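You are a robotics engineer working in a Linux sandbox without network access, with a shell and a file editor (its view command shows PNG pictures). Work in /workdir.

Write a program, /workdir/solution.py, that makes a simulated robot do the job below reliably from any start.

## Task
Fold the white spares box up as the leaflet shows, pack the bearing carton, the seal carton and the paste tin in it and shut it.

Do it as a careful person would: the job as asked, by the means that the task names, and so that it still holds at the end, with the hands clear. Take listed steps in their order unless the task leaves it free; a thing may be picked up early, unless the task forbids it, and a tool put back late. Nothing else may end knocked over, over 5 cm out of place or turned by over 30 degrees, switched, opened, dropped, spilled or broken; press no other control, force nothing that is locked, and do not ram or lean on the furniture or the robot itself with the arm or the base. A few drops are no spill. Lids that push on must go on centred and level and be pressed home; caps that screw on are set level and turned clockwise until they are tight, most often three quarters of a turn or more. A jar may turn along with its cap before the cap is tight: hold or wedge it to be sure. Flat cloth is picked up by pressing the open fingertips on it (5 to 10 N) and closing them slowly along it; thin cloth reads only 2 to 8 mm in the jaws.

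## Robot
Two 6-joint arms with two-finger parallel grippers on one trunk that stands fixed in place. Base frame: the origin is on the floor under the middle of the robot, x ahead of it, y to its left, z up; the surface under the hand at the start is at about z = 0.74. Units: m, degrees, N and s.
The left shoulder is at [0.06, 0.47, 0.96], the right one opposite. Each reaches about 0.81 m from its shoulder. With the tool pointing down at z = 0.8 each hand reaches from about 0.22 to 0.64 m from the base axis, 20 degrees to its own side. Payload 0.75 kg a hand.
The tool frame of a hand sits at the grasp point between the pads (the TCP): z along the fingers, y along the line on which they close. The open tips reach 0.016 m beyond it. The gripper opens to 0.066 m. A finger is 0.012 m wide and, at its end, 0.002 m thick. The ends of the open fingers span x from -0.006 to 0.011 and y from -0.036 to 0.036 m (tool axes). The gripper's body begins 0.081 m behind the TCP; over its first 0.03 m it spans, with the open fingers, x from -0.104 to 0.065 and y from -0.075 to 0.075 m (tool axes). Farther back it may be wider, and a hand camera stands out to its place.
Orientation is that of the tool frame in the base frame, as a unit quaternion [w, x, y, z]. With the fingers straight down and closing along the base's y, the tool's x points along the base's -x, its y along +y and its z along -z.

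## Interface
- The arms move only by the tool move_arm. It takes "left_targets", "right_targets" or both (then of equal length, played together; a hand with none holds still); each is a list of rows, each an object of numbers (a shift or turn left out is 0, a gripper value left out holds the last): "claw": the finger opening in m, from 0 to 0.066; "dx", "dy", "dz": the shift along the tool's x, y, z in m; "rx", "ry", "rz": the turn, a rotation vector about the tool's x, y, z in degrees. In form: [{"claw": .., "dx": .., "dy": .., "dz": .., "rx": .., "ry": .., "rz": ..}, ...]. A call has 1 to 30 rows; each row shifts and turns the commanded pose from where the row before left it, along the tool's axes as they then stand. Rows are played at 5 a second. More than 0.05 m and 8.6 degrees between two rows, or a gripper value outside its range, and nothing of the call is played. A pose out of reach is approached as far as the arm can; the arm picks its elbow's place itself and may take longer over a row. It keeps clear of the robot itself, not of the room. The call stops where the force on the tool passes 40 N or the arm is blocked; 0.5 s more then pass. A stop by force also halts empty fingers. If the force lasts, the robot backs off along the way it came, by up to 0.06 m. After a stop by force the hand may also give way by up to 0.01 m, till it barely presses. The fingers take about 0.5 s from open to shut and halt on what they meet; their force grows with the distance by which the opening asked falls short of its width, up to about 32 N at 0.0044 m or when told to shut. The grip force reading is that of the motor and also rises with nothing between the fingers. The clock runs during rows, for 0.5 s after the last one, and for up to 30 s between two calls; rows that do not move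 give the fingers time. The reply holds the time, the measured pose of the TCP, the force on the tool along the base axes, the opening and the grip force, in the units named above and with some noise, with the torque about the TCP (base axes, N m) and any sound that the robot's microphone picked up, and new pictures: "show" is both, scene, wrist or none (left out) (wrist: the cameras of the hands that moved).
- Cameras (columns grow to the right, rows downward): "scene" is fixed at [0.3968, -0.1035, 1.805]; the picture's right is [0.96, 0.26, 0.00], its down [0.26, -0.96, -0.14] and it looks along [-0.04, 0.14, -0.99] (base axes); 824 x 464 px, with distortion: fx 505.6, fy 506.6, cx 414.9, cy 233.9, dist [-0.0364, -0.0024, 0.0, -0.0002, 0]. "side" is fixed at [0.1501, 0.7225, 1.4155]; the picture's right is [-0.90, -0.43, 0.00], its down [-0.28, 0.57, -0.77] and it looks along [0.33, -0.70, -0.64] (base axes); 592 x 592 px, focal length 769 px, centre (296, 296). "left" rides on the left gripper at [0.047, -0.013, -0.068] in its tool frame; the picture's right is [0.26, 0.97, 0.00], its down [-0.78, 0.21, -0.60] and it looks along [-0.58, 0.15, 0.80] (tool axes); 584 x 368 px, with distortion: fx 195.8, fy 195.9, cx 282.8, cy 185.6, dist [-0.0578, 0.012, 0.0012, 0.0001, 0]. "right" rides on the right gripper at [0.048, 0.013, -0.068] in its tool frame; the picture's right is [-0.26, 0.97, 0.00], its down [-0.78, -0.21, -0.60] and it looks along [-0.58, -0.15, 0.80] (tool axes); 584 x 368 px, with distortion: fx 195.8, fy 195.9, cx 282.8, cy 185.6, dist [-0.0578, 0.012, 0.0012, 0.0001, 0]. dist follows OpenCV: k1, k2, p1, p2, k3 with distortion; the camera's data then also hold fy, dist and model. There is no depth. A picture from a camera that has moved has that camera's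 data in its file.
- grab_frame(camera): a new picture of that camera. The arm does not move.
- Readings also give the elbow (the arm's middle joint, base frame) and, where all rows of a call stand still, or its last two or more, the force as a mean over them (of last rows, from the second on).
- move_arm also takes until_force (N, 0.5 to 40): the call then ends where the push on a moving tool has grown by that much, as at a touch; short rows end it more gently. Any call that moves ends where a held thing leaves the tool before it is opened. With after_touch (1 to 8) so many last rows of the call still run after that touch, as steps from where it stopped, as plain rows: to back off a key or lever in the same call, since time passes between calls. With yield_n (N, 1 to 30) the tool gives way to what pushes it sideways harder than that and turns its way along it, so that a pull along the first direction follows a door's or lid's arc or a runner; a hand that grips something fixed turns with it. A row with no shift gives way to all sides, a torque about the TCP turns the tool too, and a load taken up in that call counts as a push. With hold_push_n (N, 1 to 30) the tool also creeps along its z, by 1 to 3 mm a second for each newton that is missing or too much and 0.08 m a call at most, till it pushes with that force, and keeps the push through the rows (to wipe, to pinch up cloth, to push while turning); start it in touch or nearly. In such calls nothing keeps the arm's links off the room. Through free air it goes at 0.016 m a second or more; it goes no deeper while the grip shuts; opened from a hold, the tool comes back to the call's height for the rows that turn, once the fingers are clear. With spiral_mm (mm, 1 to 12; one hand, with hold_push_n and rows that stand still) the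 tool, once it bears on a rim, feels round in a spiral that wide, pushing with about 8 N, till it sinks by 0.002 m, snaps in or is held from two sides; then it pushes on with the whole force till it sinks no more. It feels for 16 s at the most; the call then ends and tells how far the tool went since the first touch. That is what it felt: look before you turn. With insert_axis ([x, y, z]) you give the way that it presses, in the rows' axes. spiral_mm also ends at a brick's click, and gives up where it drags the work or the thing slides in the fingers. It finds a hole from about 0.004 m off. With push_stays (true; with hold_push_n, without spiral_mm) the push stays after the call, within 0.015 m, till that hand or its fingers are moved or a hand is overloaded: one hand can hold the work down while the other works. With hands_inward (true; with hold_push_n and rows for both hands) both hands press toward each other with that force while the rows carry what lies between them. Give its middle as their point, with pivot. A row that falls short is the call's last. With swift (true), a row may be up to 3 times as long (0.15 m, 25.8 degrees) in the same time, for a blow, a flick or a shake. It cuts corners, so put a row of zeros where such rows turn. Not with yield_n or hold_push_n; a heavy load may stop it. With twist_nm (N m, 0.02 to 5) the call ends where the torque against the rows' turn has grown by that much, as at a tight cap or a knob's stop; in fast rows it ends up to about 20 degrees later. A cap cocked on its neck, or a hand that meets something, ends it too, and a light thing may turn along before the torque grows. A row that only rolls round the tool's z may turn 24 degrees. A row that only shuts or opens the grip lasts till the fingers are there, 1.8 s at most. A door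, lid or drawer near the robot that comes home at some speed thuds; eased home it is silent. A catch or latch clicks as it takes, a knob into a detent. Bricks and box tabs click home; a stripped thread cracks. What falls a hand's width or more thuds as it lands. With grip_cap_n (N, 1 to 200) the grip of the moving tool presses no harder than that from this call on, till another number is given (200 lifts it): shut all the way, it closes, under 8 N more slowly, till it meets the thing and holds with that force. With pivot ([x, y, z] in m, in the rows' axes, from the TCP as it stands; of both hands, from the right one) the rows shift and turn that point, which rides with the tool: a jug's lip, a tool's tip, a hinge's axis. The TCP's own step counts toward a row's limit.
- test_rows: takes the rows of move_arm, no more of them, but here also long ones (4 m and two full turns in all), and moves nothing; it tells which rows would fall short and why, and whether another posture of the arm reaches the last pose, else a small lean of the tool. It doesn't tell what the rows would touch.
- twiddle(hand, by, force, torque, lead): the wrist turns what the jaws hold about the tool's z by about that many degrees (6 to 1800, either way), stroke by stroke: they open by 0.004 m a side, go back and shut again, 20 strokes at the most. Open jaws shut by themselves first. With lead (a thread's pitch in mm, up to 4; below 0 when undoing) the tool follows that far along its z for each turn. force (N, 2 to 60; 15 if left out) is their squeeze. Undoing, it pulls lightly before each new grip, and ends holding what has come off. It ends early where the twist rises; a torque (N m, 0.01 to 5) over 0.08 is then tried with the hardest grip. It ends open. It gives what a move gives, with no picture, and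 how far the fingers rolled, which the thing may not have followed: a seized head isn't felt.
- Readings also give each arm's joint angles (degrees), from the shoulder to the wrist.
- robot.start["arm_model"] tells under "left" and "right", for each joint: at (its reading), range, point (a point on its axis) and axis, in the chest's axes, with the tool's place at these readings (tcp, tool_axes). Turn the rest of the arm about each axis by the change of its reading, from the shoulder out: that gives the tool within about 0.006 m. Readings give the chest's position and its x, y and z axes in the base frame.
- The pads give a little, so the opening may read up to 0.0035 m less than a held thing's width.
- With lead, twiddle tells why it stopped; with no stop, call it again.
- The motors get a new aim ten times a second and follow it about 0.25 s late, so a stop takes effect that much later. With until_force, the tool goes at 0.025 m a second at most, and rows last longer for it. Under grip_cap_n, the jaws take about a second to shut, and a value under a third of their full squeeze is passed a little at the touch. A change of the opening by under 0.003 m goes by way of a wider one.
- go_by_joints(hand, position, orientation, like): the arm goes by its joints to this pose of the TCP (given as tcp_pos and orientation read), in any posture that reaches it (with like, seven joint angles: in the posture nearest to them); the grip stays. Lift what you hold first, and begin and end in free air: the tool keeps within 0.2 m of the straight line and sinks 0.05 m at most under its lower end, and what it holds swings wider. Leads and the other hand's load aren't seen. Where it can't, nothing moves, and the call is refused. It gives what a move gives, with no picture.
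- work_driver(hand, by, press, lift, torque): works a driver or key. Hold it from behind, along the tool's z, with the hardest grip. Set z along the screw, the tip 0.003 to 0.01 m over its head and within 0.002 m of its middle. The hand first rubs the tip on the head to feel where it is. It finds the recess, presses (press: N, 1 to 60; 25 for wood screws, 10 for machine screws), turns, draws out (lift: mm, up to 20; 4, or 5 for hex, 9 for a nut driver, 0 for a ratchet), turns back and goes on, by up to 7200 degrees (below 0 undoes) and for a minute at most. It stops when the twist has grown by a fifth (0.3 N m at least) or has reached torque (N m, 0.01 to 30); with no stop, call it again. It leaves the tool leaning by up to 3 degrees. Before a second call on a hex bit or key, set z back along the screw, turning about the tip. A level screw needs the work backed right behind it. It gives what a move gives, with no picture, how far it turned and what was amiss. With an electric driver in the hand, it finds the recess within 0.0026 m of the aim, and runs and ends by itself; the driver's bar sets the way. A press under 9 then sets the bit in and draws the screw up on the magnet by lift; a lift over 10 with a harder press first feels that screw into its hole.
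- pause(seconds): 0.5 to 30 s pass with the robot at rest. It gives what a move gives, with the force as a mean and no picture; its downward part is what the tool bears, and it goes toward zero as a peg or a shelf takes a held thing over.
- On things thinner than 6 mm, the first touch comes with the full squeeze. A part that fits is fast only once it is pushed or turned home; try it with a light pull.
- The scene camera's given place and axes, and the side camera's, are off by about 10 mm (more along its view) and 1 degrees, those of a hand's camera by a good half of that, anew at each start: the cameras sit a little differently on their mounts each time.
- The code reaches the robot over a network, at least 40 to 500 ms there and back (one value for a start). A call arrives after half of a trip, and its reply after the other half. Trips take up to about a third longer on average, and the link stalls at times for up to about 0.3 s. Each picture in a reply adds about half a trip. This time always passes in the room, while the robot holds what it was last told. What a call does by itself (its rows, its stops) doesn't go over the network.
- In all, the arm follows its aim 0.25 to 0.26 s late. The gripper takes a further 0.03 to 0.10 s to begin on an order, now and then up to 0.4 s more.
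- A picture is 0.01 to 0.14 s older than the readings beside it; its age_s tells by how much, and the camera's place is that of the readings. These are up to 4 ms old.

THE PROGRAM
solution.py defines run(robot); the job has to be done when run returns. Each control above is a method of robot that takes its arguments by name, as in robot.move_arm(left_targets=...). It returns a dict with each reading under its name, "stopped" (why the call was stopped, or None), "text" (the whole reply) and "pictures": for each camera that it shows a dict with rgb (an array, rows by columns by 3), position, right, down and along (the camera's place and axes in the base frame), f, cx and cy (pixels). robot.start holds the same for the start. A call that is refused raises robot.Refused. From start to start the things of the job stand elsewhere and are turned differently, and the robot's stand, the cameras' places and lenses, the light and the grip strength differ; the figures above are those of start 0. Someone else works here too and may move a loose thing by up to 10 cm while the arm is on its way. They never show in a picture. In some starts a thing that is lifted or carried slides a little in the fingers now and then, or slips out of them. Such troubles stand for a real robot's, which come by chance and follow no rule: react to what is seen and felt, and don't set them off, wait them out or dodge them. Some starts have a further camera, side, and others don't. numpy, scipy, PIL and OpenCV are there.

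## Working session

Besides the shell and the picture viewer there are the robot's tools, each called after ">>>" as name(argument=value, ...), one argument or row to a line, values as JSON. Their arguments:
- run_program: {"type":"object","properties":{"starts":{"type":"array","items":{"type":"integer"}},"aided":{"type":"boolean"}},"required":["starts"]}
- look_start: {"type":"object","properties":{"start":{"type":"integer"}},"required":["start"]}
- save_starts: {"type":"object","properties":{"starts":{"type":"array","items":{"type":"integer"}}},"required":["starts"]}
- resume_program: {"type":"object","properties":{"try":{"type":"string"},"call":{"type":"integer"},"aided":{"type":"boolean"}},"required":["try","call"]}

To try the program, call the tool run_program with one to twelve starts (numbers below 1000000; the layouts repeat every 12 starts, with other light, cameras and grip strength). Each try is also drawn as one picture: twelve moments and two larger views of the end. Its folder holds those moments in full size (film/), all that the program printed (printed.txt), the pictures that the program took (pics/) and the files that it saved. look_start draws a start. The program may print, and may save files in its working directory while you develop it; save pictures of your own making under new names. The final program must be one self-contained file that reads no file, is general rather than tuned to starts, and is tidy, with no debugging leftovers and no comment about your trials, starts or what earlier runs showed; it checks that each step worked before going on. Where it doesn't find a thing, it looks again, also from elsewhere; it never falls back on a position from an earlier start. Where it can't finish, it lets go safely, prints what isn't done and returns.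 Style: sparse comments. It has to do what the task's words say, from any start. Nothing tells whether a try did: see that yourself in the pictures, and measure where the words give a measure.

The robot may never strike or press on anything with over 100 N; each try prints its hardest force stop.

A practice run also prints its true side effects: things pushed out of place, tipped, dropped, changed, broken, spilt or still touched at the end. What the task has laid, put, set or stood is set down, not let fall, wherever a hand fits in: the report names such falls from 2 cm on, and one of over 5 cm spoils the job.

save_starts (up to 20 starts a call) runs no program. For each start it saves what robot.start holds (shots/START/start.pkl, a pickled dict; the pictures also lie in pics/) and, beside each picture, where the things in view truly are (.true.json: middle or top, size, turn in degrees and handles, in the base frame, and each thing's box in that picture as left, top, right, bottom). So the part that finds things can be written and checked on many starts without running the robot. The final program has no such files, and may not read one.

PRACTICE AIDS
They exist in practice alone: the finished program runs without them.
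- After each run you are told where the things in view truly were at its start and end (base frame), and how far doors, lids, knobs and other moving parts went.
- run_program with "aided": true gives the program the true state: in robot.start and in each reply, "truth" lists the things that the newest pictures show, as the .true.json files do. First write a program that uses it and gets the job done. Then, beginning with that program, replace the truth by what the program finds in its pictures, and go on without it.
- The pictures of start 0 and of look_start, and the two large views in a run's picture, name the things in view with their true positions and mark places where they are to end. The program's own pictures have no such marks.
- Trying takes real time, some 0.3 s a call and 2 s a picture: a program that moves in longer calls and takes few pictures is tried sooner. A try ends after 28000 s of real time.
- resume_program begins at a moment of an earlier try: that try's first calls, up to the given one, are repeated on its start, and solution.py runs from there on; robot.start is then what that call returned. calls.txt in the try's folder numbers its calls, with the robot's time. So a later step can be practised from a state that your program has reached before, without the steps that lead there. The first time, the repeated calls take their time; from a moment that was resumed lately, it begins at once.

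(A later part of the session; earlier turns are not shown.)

```bash
cd /workdir && cat src/cc_scene.py
```

```text
# ---------------------------------------------------------------- the table and what lies on it

CELL = .004
XS, YS = np.arange(0, 1.1, CELL), np.arange(-.95, .8, CELL)
WHITE, WOOD = np.array([220, 217, 210]), np.array([170, 145, 112])


def tint(rgb):
    level = np.log(rgb + 5)
    return level[..., :2] - level[..., 1:]


def features(rgb):
    return np.dstack([tint(rgb), .8 * np.log(rgb[..., 1] + 5)])


def disc(radius):
    return cv2.getStructuringElement(cv2.MORPH_ELLIPSE, (2 * radius + 1,) * 2)


def opened(mask):
    return cv2.morphologyEx(mask.astype(np.uint8), cv2.MORPH_OPEN, disc(2)) > 0


def patches(mask, least):
    count, labels, stats, _ = cv2.connectedComponentsWithStats(mask.astype(np.uint8))
    return [labels == k for k in range(1, count) if stats[k, cv2.CC_STAT_AREA] >= least]


def hull(mask):
    return cv2.convexHull(cv2.findNonZero(mask.astype(np.uint8)))[:, 0]


def cells(points):
    return (np.asarray(points)[..., :2] - [XS[0], YS[0]]) / CELL


def read_map(values, points):
    return map_coordinates(values, np.moveaxis(cells(points), -1, 0)[::-1], order=1, mode='nearest')


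def covered(polygon):
    return cv2.fillPoly(np.zeros((len(YS), len(XS)), np.uint8), [np.int32(np.round(polygon))], 1) > 0


def away_from(mask):
    return cv2.distanceTransform((~mask).astype(np.uint8), cv2.DIST_L2, 5) * CELL


def blank_outline(place):
    return carry(on_table(place), np.pad(mirrored(OUTLINE), ((0, 0), (0, 1))) * MM)


def find_leaflet(pale, table, eye, place):
    """A block round the leaflet, a sheet that leans back, from where its edges show against the table."""
    lean = pose(rot('y', np.radians(29)))
    foot, sides = np.linspace(-.19, .19, 30), list(product((1, -1), np.linspace(.03, .2, 8)))
    within = carry(lean, [(0, y, .02) for y in foot] + [(0, .2 * m, z) for m, z in sides])
    without = carry(lean, [(-.01, y, -.005) for y in foot] + [(0, .22 * m, z) for m, z in sides])
    middles = np.argwhere(pale & (away_from(~pale) < .005))[:, ::-1] * CELL + [XS[0], YS[0]]
    middles = np.pad(middles[norm(middles - place[:2], axis=1) < .45], ((0, 0), (0, 1)))[:, None] + TABLE * UP
    paleness, best = cv2.GaussianBlur(table * (2. * pale - 1), (0, 0), 2.5), (20,)
    for yaw in np.arctan2(*place[1::-1]) + np.radians(np.arange(-50, 51)) if len(middles) else ():
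        rays = middles + np.r_[within, without] @ rot('z', yaw).T - eye
        seen = read_map(paleness, eye + rays * (TABLE - eye[2]) / rays[..., 2:])
        scores = seen @ np.repeat([1, -1], len(within))
        best = max(best, (scores.max(), *middles[np.argmax(scores), 0, :2], yaw))
    return [(on_table(best[1:]) @ lean @ pose(p=[.057, 0, .15]), np.array([.06, .215, .165]))] if best[1:] else []


class Tabletop:
    """Where the table is and where it is bare, from pictures with the dark arms in different places."""

    def __init__(self, pictures, place):
        view = np.max([picture.from_above(XS, YS, TABLE) for picture in pictures], 0)
        colour, value = cv2.GaussianBlur(tint(view), (0, 0), 1.2), view.max(2)
        off_blank = away_from(covered(cells(blank_outline(place))))
        lit = value > .45 * np.median(value[off_blank == 0])
        levels = np.float32(np.dstack([colour * [1.3, 1], .25 * cv2.GaussianBlur(np.log(value + 5), (0, 0), .7)]))
        change = norm(cv2.morphologyEx(levels, cv2.MORPH_GRADIENT, disc(1)), axis=2)
        beside = lit & (off_blank > .016) & (off_blank < .04)
        even = lit & (off_blank > .004) & (change < max(.02, 2.2 * np.percentile(change[beside], 35)))
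        wood, white = np.median(colour[beside & even], 0), np.median(colour[lit & (off_blank == 0)], 0)
        parts = [p for p in patches(cv2.erode(even.astype(np.uint8), disc(2)), 50)
                 if (p & beside).any() and norm(np.median(colour[p & beside], 0) - wood) < .07]
        touching = np.array([(p & beside).sum() for p in parts])
        core = np.any(np.array(parts)[touching > .15 * touching.max()], 0)
        bare = away_from(core) < .015
        table = covered(hull(bare | (away_from(off_blank > 0) > .06)))
        self.depth = away_from(~table) - away_from(table)
        weights = cv2.GaussianBlur(np.dstack([levels, np.ones_like(value)]) * core[..., None], (0, 0), 12)
        plain = norm(levels - weights[..., :3] / (weights[..., 3:] + 1e-9), axis=2) < .06
        self.clutter = opened(~bare & ~plain & (off_blank > .02) & (self.depth > .015))
        pale = opened(lit & ~bare & (off_blank > .008) & (norm(colour - white, axis=2) < .17))
        self.boards = find_leaflet(pale, (self.depth > 0) & (off_blank > .008), pictures[0].pose[:3, 3], place)

    def forget(self, item):
        self.clutter &= away_from(covered(cells(carry(on_table(item.place), item.ring())))) > .03

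    def inside(self, points):
        return read_map(self.depth, points)

    def clear(self, points):
        return read_map(away_from(self.clutter) - away_from(~self.clutter), points)


class Item:
    """A thing to be packed, known by its size and its print."""

    def __init__(self, name, size, colour, is_round=False):
        self.name, self.size, self.colour, self.is_round = name, np.array(size) * MM, np.array(colour), is_round
        self.place, self.packed, self.carried = None, False, False

    def ring(self, scale=1.):
        if self.is_round:
            ring = [(np.cos(a) / 2, np.sin(a) / 2, 0) for a in np.linspace(0, 2 * np.pi, 20, endpoint=False)]
        else:
            ring = [(-.5, -.5, 0), (.5, -.5, 0), (.5, .5, 0), (-.5, .5, 0)]
        return np.array(ring) * self.size * scale

    def foot(self):
        return np.concatenate([self.ring([x, y, 0]) for x, y in product((0, .5, 1), repeat=2)])

    def block(self):
        return on_table(self.place) @ pose(p=(CARD * self.packed + self.size[2] / 2) * UP), self.size / 2

    def likeness(self, yaw, foot, ground):
        """How it looks from above at 1.5 mm a pixel, when its foot seems shifted by so much."""
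        def strip(length, width, offset):
            return (self.ring([length, width, 0]) + [0, offset * self.size[1], 0]) @ rot('z', yaw).T

        top, drawn = strip(1, 1, 0), np.full((168, 168, 3), .75 * ground, np.float32)
        if self.is_round:
            layers = ((np.r_[top, top + foot], .6 * ground), (top, WHITE), (strip(.87, .87, 0), self.colour),
                      (strip(.6, .6, 0), .8 * self.colour + .2 * WHITE))
        else:
            layers = ((np.r_[top, top + foot], .6 * self.colour), (top, self.colour),
                      (strip(.88, .58, -.13), .92 * WHITE), (strip(.76, .18, -.04), .6 * WHITE),
                      (strip(.55, .12, .32), .7 * self.colour + .3 * WHITE))
        for points, colour in layers:
            corners = cv2.convexHull(np.int32((points[:, :2] * 2000 + 83.5) * 8))
            cv2.fillConvexPoly(drawn, corners, colour.tolist(), shift=3)
        return features(cv2.GaussianBlur(cv2.resize(drawn, (56, 56), interpolation=cv2.INTER_AREA), (0, 0), 1.2))

    def match(self, picture, x, y, z, ground, yaws):
        near = np.arange(-39.5, 40) * 1.5 * MM
        seen = features(cv2.GaussianBlur(picture.from_above(x + near, y + near, z), (0, 0), .9))
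        sight, found = picture.pose[:3, 3] - [x, y, z - self.size[2]], []
        for yaw in [0.] if self.is_round else yaws:
            pattern = self.likeness(yaw, sight * self.size[2] / sight[2], ground)
            own = norm(pattern - pattern[0, 0], axis=2) > .001
            scores = cv2.matchTemplate(seen, pattern, cv2.TM_CCOEFF_NORMED, mask=np.uint8(own))
            _, score, _, (u, v) = cv2.minMaxLoc(np.where(np.abs(scores) < 1, scores, 0))
            drawn, real = (f[own][:, :2] - f[own][:, :2].mean(0) for f in (pattern, seen[v:v + 56, u:u + 56]))
            vivid = (drawn * real).sum() / (drawn * drawn).sum()
            found.append((score - max(0, .3 - vivid), (x + near[u + 28] - .00075, y + near[v + 28] - .00075, yaw)))
        return max(found)

    def sight(self, picture, table, middle, reach, on_card=False):
        """The best match within reach of a point: its score and its place."""
        z, ground = TABLE + self.size[2] + CARD * on_card, WHITE * .85 if on_card else WOOD
        xs, ys = (np.arange(c - reach - .06, c + reach + .06, CELL) for c in middle[:2])
        view = picture.from_above(xs, ys, z)
        around = cv2.medianBlur(view.astype(np.uint8), 31).astype(np.float32)
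        hue = unit(tint(self.colour) - tint(ground))
        along, across = np.moveaxis((tint(view) - tint(around)) @ [[hue[0], -hue[1]], [hue[1], hue[0]]], -1, 0)
        strength = np.clip(along - .4 * np.abs(across) - .08, 0, .6) * (np.minimum(view.max(2), around.max(2)) > 30)
        strength = cv2.morphologyEx(cv2.GaussianBlur(strength, (0, 0), 4), cv2.MORPH_TOPHAT, disc(14))
        strength *= table.inside(np.stack(np.meshgrid(xs, ys), -1)) > -.02
        best = (0, (0, 0, 0))
        for _ in range(20):
            _, peak, _, (i, j) = cv2.minMaxLoc(strength[15:-15, 15:-15])
            cv2.circle(strength, (i + 15, j + 15), 11, 0, -1)
            if peak < .015 or best[0] > .72:
                break
            found = self.match(picture, xs[i + 15], ys[j + 15], z, ground, np.radians(range(0, 360, 15)))
            if found[0] > best[0] - .15:
                x, y, yaw = found[1]
                best = max(best, self.match(picture, x, y, z, ground, yaw + np.radians(np.arange(-12, 12.1, 1.5))))
        return best[0], np.array(best[1])

    def sight_underside(self, picture, middle, reach):
        """As sight, but for a plain face with a sharp edge all round: a spare that has fallen may lie on its print."""
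        def shifted(points):
            return np.array([level[30 + j:j - 30, 30 + i:i - 30] for i, j in np.int32(np.round(points[:, :2] / cell))])

        cell, best = .0015, (-1,)
        xs, ys = (np.arange(c - reach - 30 * cell, c + reach + 30 * cell, cell) for c in middle[:2])
        view = picture.from_above(xs, ys, TABLE + self.size[2] + CARD / 2)
        level = np.log(view[..., 2] + 20) if self.is_round else tint(view) @ unit(tint(self.colour) - tint(WOOD))
        lit = view[30:-30, 30:-30].max(2) > 50
        for yaw in [0.] if self.is_round else np.radians(range(0, 180, 4)):
            rim = self.ring() @ rot('z', yaw).T
            rim = np.linspace(rim, np.roll(rim, 1, 0), 2 + 20 // len(rim))[1:-1].reshape(-1, 3)
            edge = np.clip((shifted(rim - .003 * unit(rim)) - shifted(rim + .002 * unit(rim))) / .1, -1, 1).mean(0)
            face = shifted(np.r_[.25 * rim[::4], .5 * rim[::2], .8 * rim])
            _, score, _, (i, j) = cv2.minMaxLoc(cv2.blur(edge - 2 * face.std(0), (3, 3)) * lit)
            best = max(best, (score, xs[i + 30], ys[j + 30], yaw))
        return best[0], np.array(best[1:])


def spares():
    return [Item('bearing carton', (58, 34, 19), (55, 120, 80)), Item('seal carton', (56, 46, 18), (220, 125, 55)),
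            Item('paste tin', (44, 44, 19), (55, 90, 140), True)]
```

```bash
cd /workdir && cat src/cd_track.py src/g_lid.py
```

```text
# ---------------------------------------------------------------- finding the box in pictures

NAMED = list(PANELS)
CORNERS = np.array([[(x * MM, y * MM, z) for x, y in np.resize(outline, (12, 2)) for z in (0, CARD)]
                    for *_, outline in PANELS.values()])
TRAY = {'front': 89.5, 'top': 88, 'inner': 91, 'side+': 89.5, 'side-': 89.5, 'front ear+': 90, 'front ear-': 90}


def panel_map():
    drawn = np.full((660, 660), -1, np.int32)
    for k, (*_, outline) in enumerate(PANELS.values()):
        cv2.fillPoly(drawn, [np.int32((np.array(outline) + 329.5) * 8)], k, shift=3)
    return drawn


def panel_at(x, y, drawn=panel_map()):
    return drawn[tuple((v / MM + 330).clip(0, 659).astype(int) for v in (y, x))]


def seam_table():
    """Points on both faces of the flat blank's cut edges and creases."""
    seams = [(panel_at(*(p - .002 * np.cross(UP, a))[:2]), p - CARD / 2 * UP, a, True)
             for p, a in zip(EDGE_POINTS, EDGE_ALONG)]
    for k, name in enumerate(NAMED[1:], 1):
        H, half = crease(name), .02 if 'ear' in name else .068
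        seams += [(k, H[:3, 3] + s * H[:3, 1], H[:3, 1], False) for s in np.arange(-half, half + .001, .008)]
    return np.array([seam + (face,) for seam in seams for face in (1, -1)],
                    [('panel', int), ('point', float, 3), ('along', float, 3), ('cut', bool), ('face', int)])


SEAMS = seam_table()


def dot(a, b):
    return np.einsum('...i,...i', a, b)[..., None]


def stacked(place, angles):
    frames = folded(place, angles)
    return np.array([frames[name] for name in NAMED])


def outlines(picture, frames, names):
    """Where the picture should step from white card to a cut edge or the table, for a stack of states of the box."""
    seams = SEAMS[np.isin(SEAMS['panel'], [NAMED.index(name) for name in names])]
    T, eye, face, cut = frames[:, seams['panel']], picture.pose[:3, 3], seams['face'][:, None], seams['cut'][:, None]
    middle, along = (np.einsum('hnij,nj->hni', T[..., :3, :3], seams[key]) for key in ('point', 'along'))
    middle, normal = middle + T[..., :3, 3], T[..., :3, 2]
    far = norm(eye - middle, axis=-1, keepdims=True)
    sight, pixel, outward = (eye - middle) / far, far / picture.focal[0], np.cross(normal, along)
    across = np.cross(sight, along)
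    length = norm(across, axis=-1, keepdims=True) + 1e-9
    across /= length
    width = cut * CARD * dot(outward, sight) / length / pixel
    strip = width > .6
    way = np.sign(np.where(strip, -face * dot(normal, across), np.where(cut, dot(outward, across), face)))
    points = middle + face * CARD / 2 * np.where(cut, normal, 1.2 * across)
    points -= strip * np.maximum(0, .7 - .27 * width) * pixel * way * across
    probes = points + np.where(strip, -1, 1) * way * across * (1.5 * pixel + .0005)
    back = inv(frames)
    origin = (back[..., :3, :3] @ eye + back[..., :3, 3])[..., None]
    rays = back[..., :3, :3] @ np.swapaxes(probes - eye, 1, 2)[:, None]
    share = (CARD / 2 - origin[:, :, 2]) / (rays[:, :, 2] + 1e-12)
    own = np.arange(len(NAMED))[:, None]
    hits = (share > 0) & (panel_at(*(origin[:, :, k] + share * rays[:, :, k] for k in (0, 1))) == own)
    hidden = (hits & (own != seams['panel']) & (share < 1 - .001 / far[:, None, :, 0])).any(1)
    white = np.where(cut, (face * dot(normal, sight) > 0) * np.interp(face * normal[..., 2:], [-.3, .4], [0, 1]),
                     .4)[..., 0]
    plain = np.where(strip[..., 0], ~hidden * np.where(hits.any(1), .8, np.clip(width[..., 0] - 1.2, 0, .6)),
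                     white * ~hits.any(1))
    weight = plain * picture.clear(picture.project(points)) * np.minimum(1, .0013 * length / pixel)[..., 0]
    return seams['panel'], points, way * along, weight


def support(picture, frames, names):
    """For a stack of states: how much of these panels' outlines is found, and how much should be."""
    _, points, along, weight = outlines(picture, frames, names)
    uv, n = picture.across(points, along)
    return np.array([(weight * picture.steps(uv, n)).sum(1), weight.sum(1)])


def bent(angles, name, angle):
    """The creases on both sides of the wall top count as one."""
    top = np.interp(angle, [0, 113, 180], [0, 40, 88])
    return {**angles, **({'top': top, 'inner': angle - top} if name == 'inner' else {name: angle})}


def bend(angles, name):
    return angles.get(name, 0) + (angles.get('top', 0) if name == 'inner' else 0)


def silhouette(picture, place, angles):
    frames, drawn = stacked(place, angles), np.zeros(picture.card.shape, np.uint8)
    points = CORNERS @ np.swapaxes(frames[:, :3, :3], 1, 2) + frames[:, None, :3, 3]
    for corners in np.int32(picture.project(points) * 8):
        cv2.fillConvexPoly(drawn, cv2.convexHull(corners), 1, shift=3)
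    return drawn


def seek_place(picture, place, angles, reach, turns):
    """The place within reach where the box's silhouette matches the fixed camera's picture best, and how well."""
    middle, best = np.r_[place[:2], TABLE + .02], (-np.inf,)
    half = int(reach * picture.focal[0] / norm(middle - picture.pose[:3, 3]))
    padded = np.pad(picture.card, half)
    for yaw in place[2] + np.radians(turns):
        drawn = np.float32(silhouette(picture, np.r_[place[:2], yaw], angles))
        rim = drawn - cv2.blur(drawn, (15, 15))
        u, v, w, h = cv2.boundingRect(np.uint8(np.abs(rim) > .001))
        if w:
            rim, seen = rim[v:v + h, u:u + w], padded[v:v + h + 2 * half, u:u + w + 2 * half]
            _, most, _, (u, v) = cv2.minMaxLoc(cv2.matchTemplate(seen, rim, cv2.TM_CCORR))
            share = most / (np.abs(rim * seen[v:v + h, u:u + w]).sum() + .05 * np.abs(rim).sum())
            x, y, _ = picture.on_plane(picture.project(middle) + (u - half, v - half), middle[2])
            best = max(best, (most, share, x, y, yaw))
    return (np.array(best[2:]), best[1]) if best[1:] else (place, 0)


def find_box(picture, place, angles):
    found, share = seek_place(picture, place, angles, .03, range(-9, 10, 3))
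    if share < .7:
        found, _ = seek_place(picture, place, angles, .2, range(-45, 46, 3))
    return seek_place(picture, found, angles, .012, np.linspace(-2.1, 2.1, 7))


def seek_lid(pictures, place, angles):
    def score(option):
        state = {**angles, 'back': option[0], 'lid': option[1]}
        return sum(picture.card[silhouette(picture, place, state) > 0].sum() for picture in pictures)

    best = max(product(range(0, 91, 15), range(0, 97, 8)), key=score)
    for step in (4, 2, 1):
        best = max((np.clip(np.add(best, (u * step, (v - u) * step)), 0, (90, 96))
                    for u, v in product(range(-2, 3), repeat=2)), key=score)
    return {**angles, 'back': best[0], 'lid': best[1]}


def seek_bend(pictures, place, angles, name):
    """The best angles when one crease is bent through all its range; the inner wall rolls in as the front rises."""
    grid = np.arange(-80 if 'ear' in name else 0, 90 if name == 'front' else 118, 1.4)
    states, doubt = [bent(angles, name, a) for a in grid], .35
    if name == 'front':
        rolled, doubt = [min(20, bend(angles, 'inner')), 113, 179], .47
        states = ([bent(s, 'inner', np.interp(s[name], [5, 50, 86], rolled)) for s in states]
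                  + [bent(s, 'inner', a) for s in states[:44:2] for a in range(5, 135, 8)])
    frames = np.array([stacked(place, state) for state in states])
    found, sought = sum(support(picture, frames, family(name)) for picture in pictures)
    return states[np.argmax(found - doubt * sought - [.01 * abs(bend(s, name) - bend(angles, name)) for s in states])]


def fit_box(pictures, place, angles, names, loose, reaches):
    """Moves the box, its loose creases and the cameras a little, till the outlines lie on the pictures' edges."""
    spread = np.r_[.01, .01, .05, list(loose.values()), np.ravel([np.repeat(p.slack, 3) for p in pictures])]
    x, first = np.zeros(len(spread)), 3 + len(loose)

    def state(x):
        now = angles
        for name, change in zip(loose, x[3:]):
            now = bent(now, name, bend(angles, name) + change)
        return place + x[:3], now

    def cameras(x):
        return [p.start @ nudge(v) for p, v in zip(pictures, x[first:].reshape(-1, 6))]

    x[first:] = np.ravel([np.r_[turn_of(D[:3, :3]), D[:3, 3]] for D in (inv(p.start) @ p.pose for p in pictures)])
    for reach in reaches:
        frames, matches, weights = stacked(*state(x)), [], []
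        for picture in pictures:
            panel, (points,), (along,), (weight,) = outlines(picture, frames[None], names)
            shown = np.flatnonzero(weight)
            index, uv, n = picture.edges(points[shown], along[shown], reach, pale=True)
            index = shown[index]
            on_panel = inv(frames)[panel[index]] @ np.c_[points[index], np.ones(len(index))][..., None]
            matches.append((panel[index], on_panel, uv, n))
            weights.append(weight[index])

        def misfit(x):
            frames = stacked(*state(x))
            return np.concatenate([dot(picture.project((frames[panel] @ points)[:, :3, 0], camera) - uv, n)[:, 0]
                                   for picture, camera, (panel, points, uv, n) in zip(pictures, cameras(x), matches)])

        miss, change = misfit(x), np.zeros(len(x))
        J = np.array([misfit(x + d) - miss for d in np.diag(spread) * 1e-3]).T / 1e-3
        for scale in reach * np.array([1, .5, .3, .2, .2]):
            w = np.concatenate(weights) / (1 + ((miss + J @ change) / scale) ** 2)
            change = -np.linalg.solve((J.T * w) @ J + np.eye(len(x)), (J.T * w) @ miss + x / spread)
        x = x + change * spread
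        for picture, camera in zip(pictures, cameras(x)):
            picture.pose = camera
    return state(x)


def share_found(pictures, place, angles, names):
    found, sought = sum(support(picture, stacked(place, angles)[None], names)[:, 0] for picture in pictures)
    return found / (sought + 1), sought


def measure(pictures, place, angles, part):
    """The box's place and angles from the fixed camera's picture and any others, after a part was bent."""
    bending = [] if part == 'floor' else family('back' if part == 'lid' else part)
    steady = [name for name in NAMED if name not in bending]
    place, _ = find_box(pictures[0], place, angles)
    if part == 'lid':
        angles = seek_lid(pictures, place, angles)
        place, _ = find_box(pictures[0], place, angles)
    place, _ = fit_box(pictures, place, angles, steady, {}, (6, 4))
    if part == 'lid':
        angles = seek_lid(pictures, place, angles)
    elif bending:
        angles = seek_bend(pictures, place, angles, part)
    loose = {name: 1.5 for name in NAMED if name != 'top' and abs(bend(angles, name)) > 20}
    loose.update({name: 10 for name in {'floor': [], 'lid': [], 'front': ['front', 'inner']}.get(part, [part])})
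    if bend(angles, 'front') > 80:
        angles, loose = {**angles, **TRAY}, {name: slack for name, slack in loose.items() if name not in TRAY}
    return fit_box(pictures, place, angles, NAMED, loose, (3, 2, 2))


# ---------------------------------------------------------------- the lid

FLOOR_SPOTS = [(x, y, .2 * abs(x) + .3 * y) for x in (-20, 0, 20) for y in (-10, 5, 20, 35)]
UNDER_BACK = ((66, 19, 1), (53, 18, 2), (45, 24, 3), (39, 45, 3), (36, 70, 3), (38, 88, 5))
BEHIND_LID = ((130, 41, 72, 50, 0, 0, 0), (45, 41, 72, 50, 0, 0, 0), (12, 41, 72, 50, 0, 3, 0),
              (0, 41, 72, 50, 0, 6, 0), (0, 41, 72, 52, 35, 6, 0), (0, 40, 90, 52, 90, 6, 0),
              (0, 40, 90, 31, 90, 5, 0), (3, 40, 90, 31, 90, 0, 0), (2, 40, 90, 23, 90, 4, 2),
              (1, 40, 90, 17, 90, 5, 5), (0, 40, 90, 13, 90, 4, 10))
BEFORE_TUCK = ((15, 40, 0), (2, 40, 0), (20, 45, 0), (20, 80, 0), (4, 72, 0), (-13, 57, 4))


def on_lid(back, lid, radius):
    return 51.5 * heading(back) + outside(radius, back + lid)


class Closer(Folder):
    def lid_slope(self):
        return self.rest('back') + self.rest('lid')

    def lift_lid(self):
        """Turns the lid up by a wing, so that it springs back to well above the table."""
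        def at(angle):
            return folded(self.place, {'lid': angle})['lid']

        plans, rest = [], self.lid_slope()
        for m, lean, roll in product((1, -1), (30, 38, 46), (1, -1)):
            inward = np.radians(self.rest('wing+' if m > 0 else 'wing-') - 87)
            grip = pose(rot('x', np.radians(lean)) @ rot('y', -m * inward) @ axes(-UP, [roll, 0, 0]),
                        [m * (.084 - .025 * inward), -.21, .026])
            plans.append(Plan(0, [Step(at(a) @ grip, 0.) for a in np.linspace(rest, 64, 7)]
                              + [Step(at(32) @ grip, 0.)]))
        plan, hold = self.choose('lid', plans, self.card(), FLOOR_SPOTS, self.card(lid=64), [self.right])
        arm, steps = plan.arm, plan.steps
        self.trace('lid', arm, 0)
        self.press(hold, 18)
        self.travel(arm, steps[0].opened(.04))
        self.glide(arm, [steps[0]] * 3)
        self.move(arm, steps[:7], pace=.006)
        self.trace('lid', arm, full=True)
        self.move(arm, steps[5:3:-1] + steps[7:], pace=.006)
        self.glide(arm, [arm.step.opened(.03)] * 3)
        self.move(arm, [arm.step.shifted(-.05 * arm.step.pose[:3, 2])])
        self.angles['lid'] = 25
        self.park(arm)
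        self.release(hold.arm)

    def raise_back(self):
        """Gets under the lid, stands it up, and goes on down to the back wall and raises that."""
        def steps(s):
            first = self.lid_slope()
            under = min(50, (on_lid(0, first, 152.5)[1] - 4) / heading(65)[1]) * heading(65)
            edge = [on_lid(.12 * (a - first), a - .12 * (a - first), 152.5) - under for a in np.linspace(first, 65, 4)]
            lid = [(point, 0, 0) for point in [edge[0] + [55, 0]] + edge + [on_lid(9, 68, 70)]]
            wall = [(radius * heading(angle) + [HALF, 0], force, angle) for radius, angle, force in UNDER_BACK]
            return [s.step(point, -48, push=f * heading(a + 90)) for point, f, a in lid + wall]

        plans = [Plan(s.cost, steps(s), s) for s in self.sections('back', (0,))]
        plan, hold = self.choose('back wall', plans, self.card(family('back')), FLOOR_SPOTS, self.card(back=88, lid=27),
                                 [self.right])
        arm, steps = plan.arm, plan.steps
        self.trace('lid', arm, plan.detail[1:])
        self.press(hold, 18)
        self.travel(arm, steps[0])
        self.move(arm, steps[1:6], pace=.006)
        self.trace('lid', arm, full=True)
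        for step in steps[6:]:
            self.track(arm, [step])
            self.trace('lid', arm, full=True)
        self.move(arm, [plan.detail.step((out, 38), -48) for out in (5, 60, 170)], pace=.008)
        self.angles.update(back=40, lid=37)
        self.park(arm)
        self.release(hold.arm)

    def shut(self):
        """One hand backs the front wall, then steers the tuck in; the other takes the back wall and the lid over."""
        def over(finger):
            B, steps = on_table(self.place), []
            for back, z, azimuth, lean, roll, push, down in BEHIND_LID:
                R = B[:3, :3] @ aim(azimuth, lean, 90 * (finger - 1) - roll)
                step = corner(R, .062, finger, carry(B, np.array([0, -83 - back, z]) * MM), B[:3, 1])
                steps.append(step._replace(push=push * B[:3, 1] - down * UP))
            return steps

        def steer(s):
            return [s.step((out, z), -40, push=(-push, 0)) for out, z, push in BEFORE_TUCK]

        plan, _ = self.choose('lid', [Plan(0, over(m)) for m in (1, -1)], self.card(family('back')))
        stop, _ = self.choose('front wall', [Plan(s.cost, steer(s)) for s in self.sections('front', (0,))], self.card())
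        self.trace('lid', plan.arm, 0)
        self.travel(stop.arm, stop.steps[0].raised(.03))
        self.peek(stop.arm)
        self.move(stop.arm, stop.steps[:1])
        self.move(stop.arm, stop.steps[1:2], pace=.004)
        arm = plan.arm
        self.travel(arm, plan.steps[0])
        self.move(arm, plan.steps[1:2])
        for part in (plan.steps[2:4], plan.steps[4:6], plan.steps[6:8]):
            self.track(arm, part)
            self.trace('lid', arm, full=True)
        self.move(stop.arm, stop.steps[2:5], pace=.005)
        self.trace('lid', stop.arm, full=True)
        self.track(stop.arm, stop.steps[5:], pace=.003)
        self.trace('lid', stop.arm, full=True)
        for step in plan.steps[8:10]:
            self.track(arm, [step])
            self.trace('lid', arm, full=True)
        self.move(stop.arm, stop.steps[3:4])
        self.trace('lid', stop.arm, full=True)
        self.glide(arm, plan.steps[10:], pace=.005)
        self.trace('lid', arm, full=True)
        self.release(arm)
        self.move(arm, [arm.step.shifted(on_table(self.place)[:3, :3] @ [0, -.06, .06])])
        self.angles.update(back=89, lid=92, tuck=88)
```

```bash
cd /workdir && sed -n 8,24p runs/057_start155/log.txt | cut -c1-230; grep -E "^1272 " runs/057_start119/log.txt | cut -c200-600;  grep -E "lid R" runs/057_start164/log.txt | cut -c1-600
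```

```text
59 paste tin 0.93 628,-149,0 err -2,0,0; (ck 60) 
## fold_sides t=81 
63 bearing carton 0.74 491,28,209 err -1,-2,0; 
63 bearing carton R 491,28,209 368,-598,239 32 20: 
67 bearing carton 0.84 491,29,209 err -1,-1,0;  o33 e0,1,0 F14 |  o33 e4,0,3 F25 | 
84 bearing carton 0.88 365,-595,239 err -1,2,0; => 345,-359,-46  0.89/339 (ck 90) 
93 seal carton 0.91 361,-49,213 err -1,-2,1; 
93 seal carton R 361,-49,213 256,-598,543 8 20: 
97 seal carton 0.78 362,-47,213 err 0,0,1;  o44 e0,2,0 F17 |  o44 e3,0,3 F26 | 
114 seal carton 0.83 254,-598,183 err -1,2,1; => 345,-359,-46  0.79/357 (ck 120) 
120 side+ R 30,0,-1 8 33,55,42: 0 o57 e3,0,1 F25 | 10 o57 e3,0,1 F22 | 20 o56 e2,0,1 F22 | 30 o55 e1,0,1 F19 | 10 o48 e-2,1,-1 F22 | => 343,-356,-46  0.80/106 (ck 142) 
142 side+ R 30,0,-1 13 47,52,72: 9 o59 e3,1,1 F23 | 23 o58 e2,1,1 F23 | 38 o57 e2,1,1 F21 | 50 o55 e0,2,1 F24 | 64 o52 e0,2,2 F29 | => 332,-349,-45  0.79/89 (ck 162) 
162 slide R 380,-160,-26:  o4 e1,-1,-1 F16 | => 373,-165,-23  0.81/97 (ck 181) l 2 0.82 0,0,0; l 2 0.82 0,0,0; l 5 0.82 0,0,0; r 6 0.82 0,0,0; 
311 side+ R 162: 149 o17 e0,0,8 F29 | 160 o17 e-4,-1,1 F22 | 161 o17 e-5,0,1 F25 | => 372,-165,-24  0.73/118 (ck 338) 
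338 side- R -30,0,1 8 33,55,42: 0 o57 e0,0,1 F20 | 10 o56 e0,0,1 F21 | 20 o56 e0,0,1 F24 | 30 o55 e0,0,1 F28 | 39 o53 e-1,1,0 F29 | => 375,-166,-25 Sn15 0.71/89 (ck 359) 
359 side- L 162: 150 o16 e2,3,6 F35 | => 376,-169,-26 Sn78 0.64/82   !!TRUE 0,-1,0 Efn-23 Ebn-23 (ck 383) 
383 side- L 166: 158 o16 e1,4,5 F33 | => 376,-170,-26 Ebn-33 0.66/149 (ck 407) 
4,1 o0 e4,4,11 F5 | => 427,-111,-10 B59 L18 0.70/153   !!TRUE 0,-2,0 B42 L37 (ck 1316) => 427,-110,-9  0.71/0   !!TRUE 0,-1,0 B42 L37 => 427,-110,-9 Wf97 0.73/15   !!TRUE 0,-1,0 B42 L37 Wf91 (ck 1330) 
1085 lid R 0: T94 I85 L62 b-1,5,1 o2 e0,0,1 F11 | => 430,-99,-9  0.66/220 (ck 1110) 
1126 lid R 0,10,1: T94 I86 B12 L65 o0 e3,-1,1 F9 | B6 L74 o0 e2,2,1 F5 | B13 L71 o0 e4,0,0 F9 | B22 L62 o0 e4,-3,-1 F18 | B60 L39 b3,4,1 o0 e7,6,15 F15 | B78 b3,4,1 o0 e7,5,13 F4 | B90 L36 b3,4,1 o0 e5,5,12 F5 | => 427,-123,-11 B56 L20 K69 0.69/137   !!TRUE 2,-1,-1 B43 L36 (ck 1174) => 427,-122,-11  0.69/0   !!TRUE 1,0,-1 B43 L36 => 427,-121,-11 K74 0.68/14   !!TRUE 1,0,-1 B43 L36 K67 (ck 1190) 
```

```bash
cd /workdir && ls my | head -50; ls runs | head -5; ls runs/*_start4/pics 2>/dev/null | head -20
```

```text
a.png
all_scene.png
all_side.png
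dry_104.txt
dry_116.txt
dry_119.txt
dry_128.txt
dry_131.txt
dry_140.txt
dry_143.txt
dry_152.txt
dry_155.txt
dry_164.txt
dry_63.txt
dry_67.txt
hm1.png
leaf.png
rect.png
rt1.txt
rt2.txt
002_start0
003_start0
003_start4
003_start6
004_start4
runs/003_start4/pics:
000_left.json
000_left.png
000_right.json
000_right.png
000_scene.json
000_scene.png
000_side.json
000_side.png
003_scene.json
003_scene.png
008_left.json
008_left.png
013_left.json
013_left.png
019_left.json
019_left.png
025_left.json
025_left.png
031_left.json
```

View /workdir/my/leaf.png

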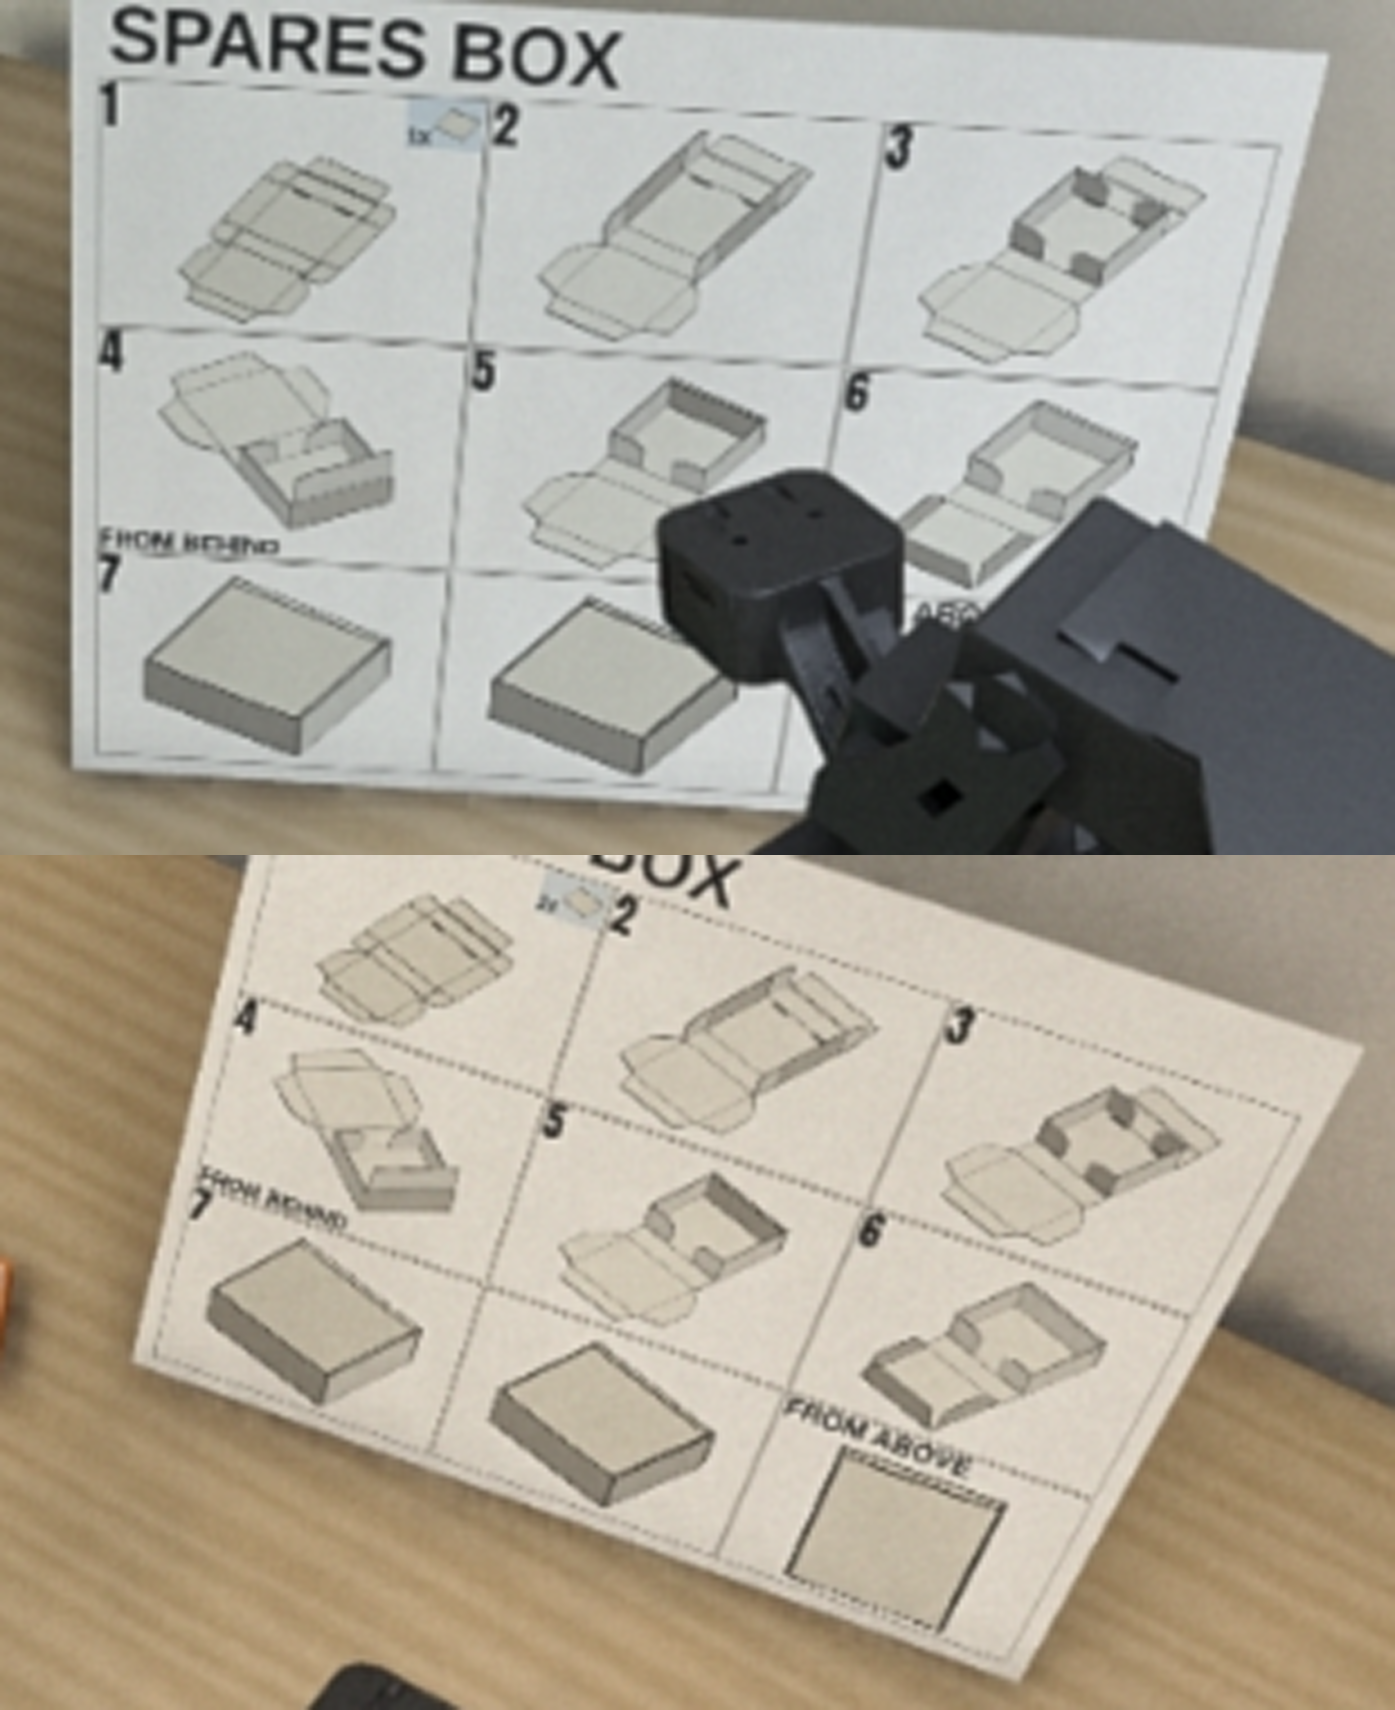

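```bash
cd /workdir && grep -n "paste tin" runs/057_start119/log.txt | cut -c1-130 | head -12; cat dev/hist.py; dev/py dev/hist.py 057 'paste tin' | cut -c1-400; cat dev/why.py; sed -n 150,200p dev/h.py
```

```text
5:11 paste tin 0.91 635,-146,0; r 5 0.87 0,0,0; 
8:59 paste tin 0.91 653,-192,0 err -3,1,0; (ck 60) 
80:1177 paste tin 0.90 655,-193,0 err -1,1,0; 
81:1177 TROUBLE a spare is far off (no arm can move the paste tin) 0.00 ; => 421,-113,-11  0.70/358 (ck 1183) 
82:1186 paste tin 0.91 655,-193,0 err -2,0,0; 
83:1186 TROUBLE a spare is far off (no arm can move the paste tin) 0.00 ; => 421,-114,-11  0.70/358 (ck 1192) 
95:1333 paste tin 0.91 654,-194,0 err -2,0,0; 
96:1336 paste tin 0.91 655,-193,0 err -2,0,0; 
101:1371 paste tin 0.90 655,-192,0 err -1,1,0; 
102:1374 paste tin 0.91 655,-193,0 err -2,1,0; 
107:1409 paste tin 0.91 655,-193,0 err -1,0,0; 
108:1412 paste tin 0.91 655,-192,0 err -2,1,0; 
from h import *
for d in sorted(glob.glob('/workdir/runs/%s*'%sys.argv[1])):
    last=None;s=''
    for f in sorted(glob.glob(d+'/ck/*.ck')):
        t=pickle.load(open(f,'rb'))[2].get(sys.argv[2])
        if not t: continue
        v='%.0f'%t['now'] if 'now' in t else ints(np.array(t['centre'])*1e3)
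        if v!=last and abs(float(v.split(',')[0]))>20: s+=' %s:%s'%(f[-7:-3].lstrip('0'),v)
        last=v
    print(d[-2:],s)
04  63:382,-23,749 149:615,-84,749
16  113:382,-23,749 198:616,-97,749 1052:546,-242,749 1230:423,-132,752 1261:422,-130,752 1312:423,-130,752 1366:420,-119,752
19  60:669,-207,749
28  59:382,-23,749 141:616,-101,749 1110:421,-142,752 1146:422,-140,752 1175:441,-174,752 1256:440,-169,752
31  62:639,-154,749
40  58:382,-23,749 155:618,-100,749 992:260,-307,749 1196:421,-161,752 1276:422,-160,752 1328:420,-152,752
43  59:639,-154,749 976:618,-205,749 1147:421,-164,752 1199:422,-162,752 1233:423,-161,752 1284:419,-150,752
52  58:382,-23,749 166:616,-114,749 1187:419,-136,752 1217:418,-136,752 1299:414,-128,752
55  60:639,-154,749
64  58:382,-23,749 138:621,-107,749 1058:266,-83,749 1218:430,-157,752 1254:431,-157,752 1304:444,-201,752 1355:444,-200,752
from h import *
def why(j,arm,plan,card,cf=()):
    q,c=balls(arm,np.array([s.pose for s in plan.steps]),np.array([s.claw for s in plan.steps]))
    q[...,1]+=.04*(c[...,0,2]<TABLE+.015)
    sl=np.degrees(np.minimum(q-LOW,HIGH-q));k=np.unravel_index(sl.argmin(),sl.shape)
    hand=c[...,FINGERS:,:]
    def m(a,off=0): k=np.unravel_index(a.argmin(),a.shape);return '%.0f@s%d,b%d'%(a.min()*1e3,k[0],k[1]+off)
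    return 'slack %.1f@s%d,q%d bend %.0f room %s table %s card %s fing %s'%(sl.min(),k[0],k[1]+1,np.degrees(q[:,4].min()),m(distance(c,j.room())-RADII-.008),m(hand[...,2]-RADII[FINGERS:]-TABLE-.004,FINGERS),m(distance(hand,card)-RADII[FINGERS:],FINGERS),m(distance(c[:,:FINGERS],cf)-RADII[:FINGERS]))
    try:
        for j.phase in range(j.phase,min(len(PHASES),OPT['until']+1)):
            print('\n## %s t=%d'%(PHASES[j.phase],j.robot.t),end=' ');getattr(j,PHASES[j.phase])()
            if j.phase==0: j.phase=1;j.look('scene');save(j)
        end='DONE'
    except (Failed,robot.Refused) as e: end='FAILED %s: %s'%(PHASES[j.phase],e);j.leave()
    except Exception as e: traceback.print_exc(file=sys.stdout);end='CRASH %r'%e
    A=true_state(j)[1]
    end+=' n=%d t=%d real=%d cpu=%d %s'%(j.robot.n,j.robot.t,time.time()-t0,time.process_time(),angles_text(A or j.angles))
    print('\n'+end)
    if LIVE: print(end,file=OUT)
    return j
def load_job(path):
    f=sorted(glob.glob('/workdir/runs/%s*/ck/*%s.ck'%tuple((path+'/').split('/')[:2])))[-1]
    j=Job.__new__(Job);d,n,tr=pickle.load(open(f,'rb'));j.__dict__.update(d);j.tr=tr;return j
_learn=learn
def learn(arm,picture,points,along,views,fv):
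    before=arm.tip;n=len(views);_learn(arm,picture,points,along,views,fv)
    off=norm((before-arm.step.pose)[:3,3])
    if OPT.get('cal') or off>.02: print('\n  !VIEW' if off>.02 else '\n  view',arm.hand,'plan',ints(arm.step.pose[:3,3]*1e3),'at',ints(before[:3,3]*1e3),'now',ints(arm.tip[:3,3]*1e3),'q',ints(np.degrees(arm.q)),'cmd',ints(np.degrees(inverse(arm.hand,arm.command))),n,len(views),end=' ')
```

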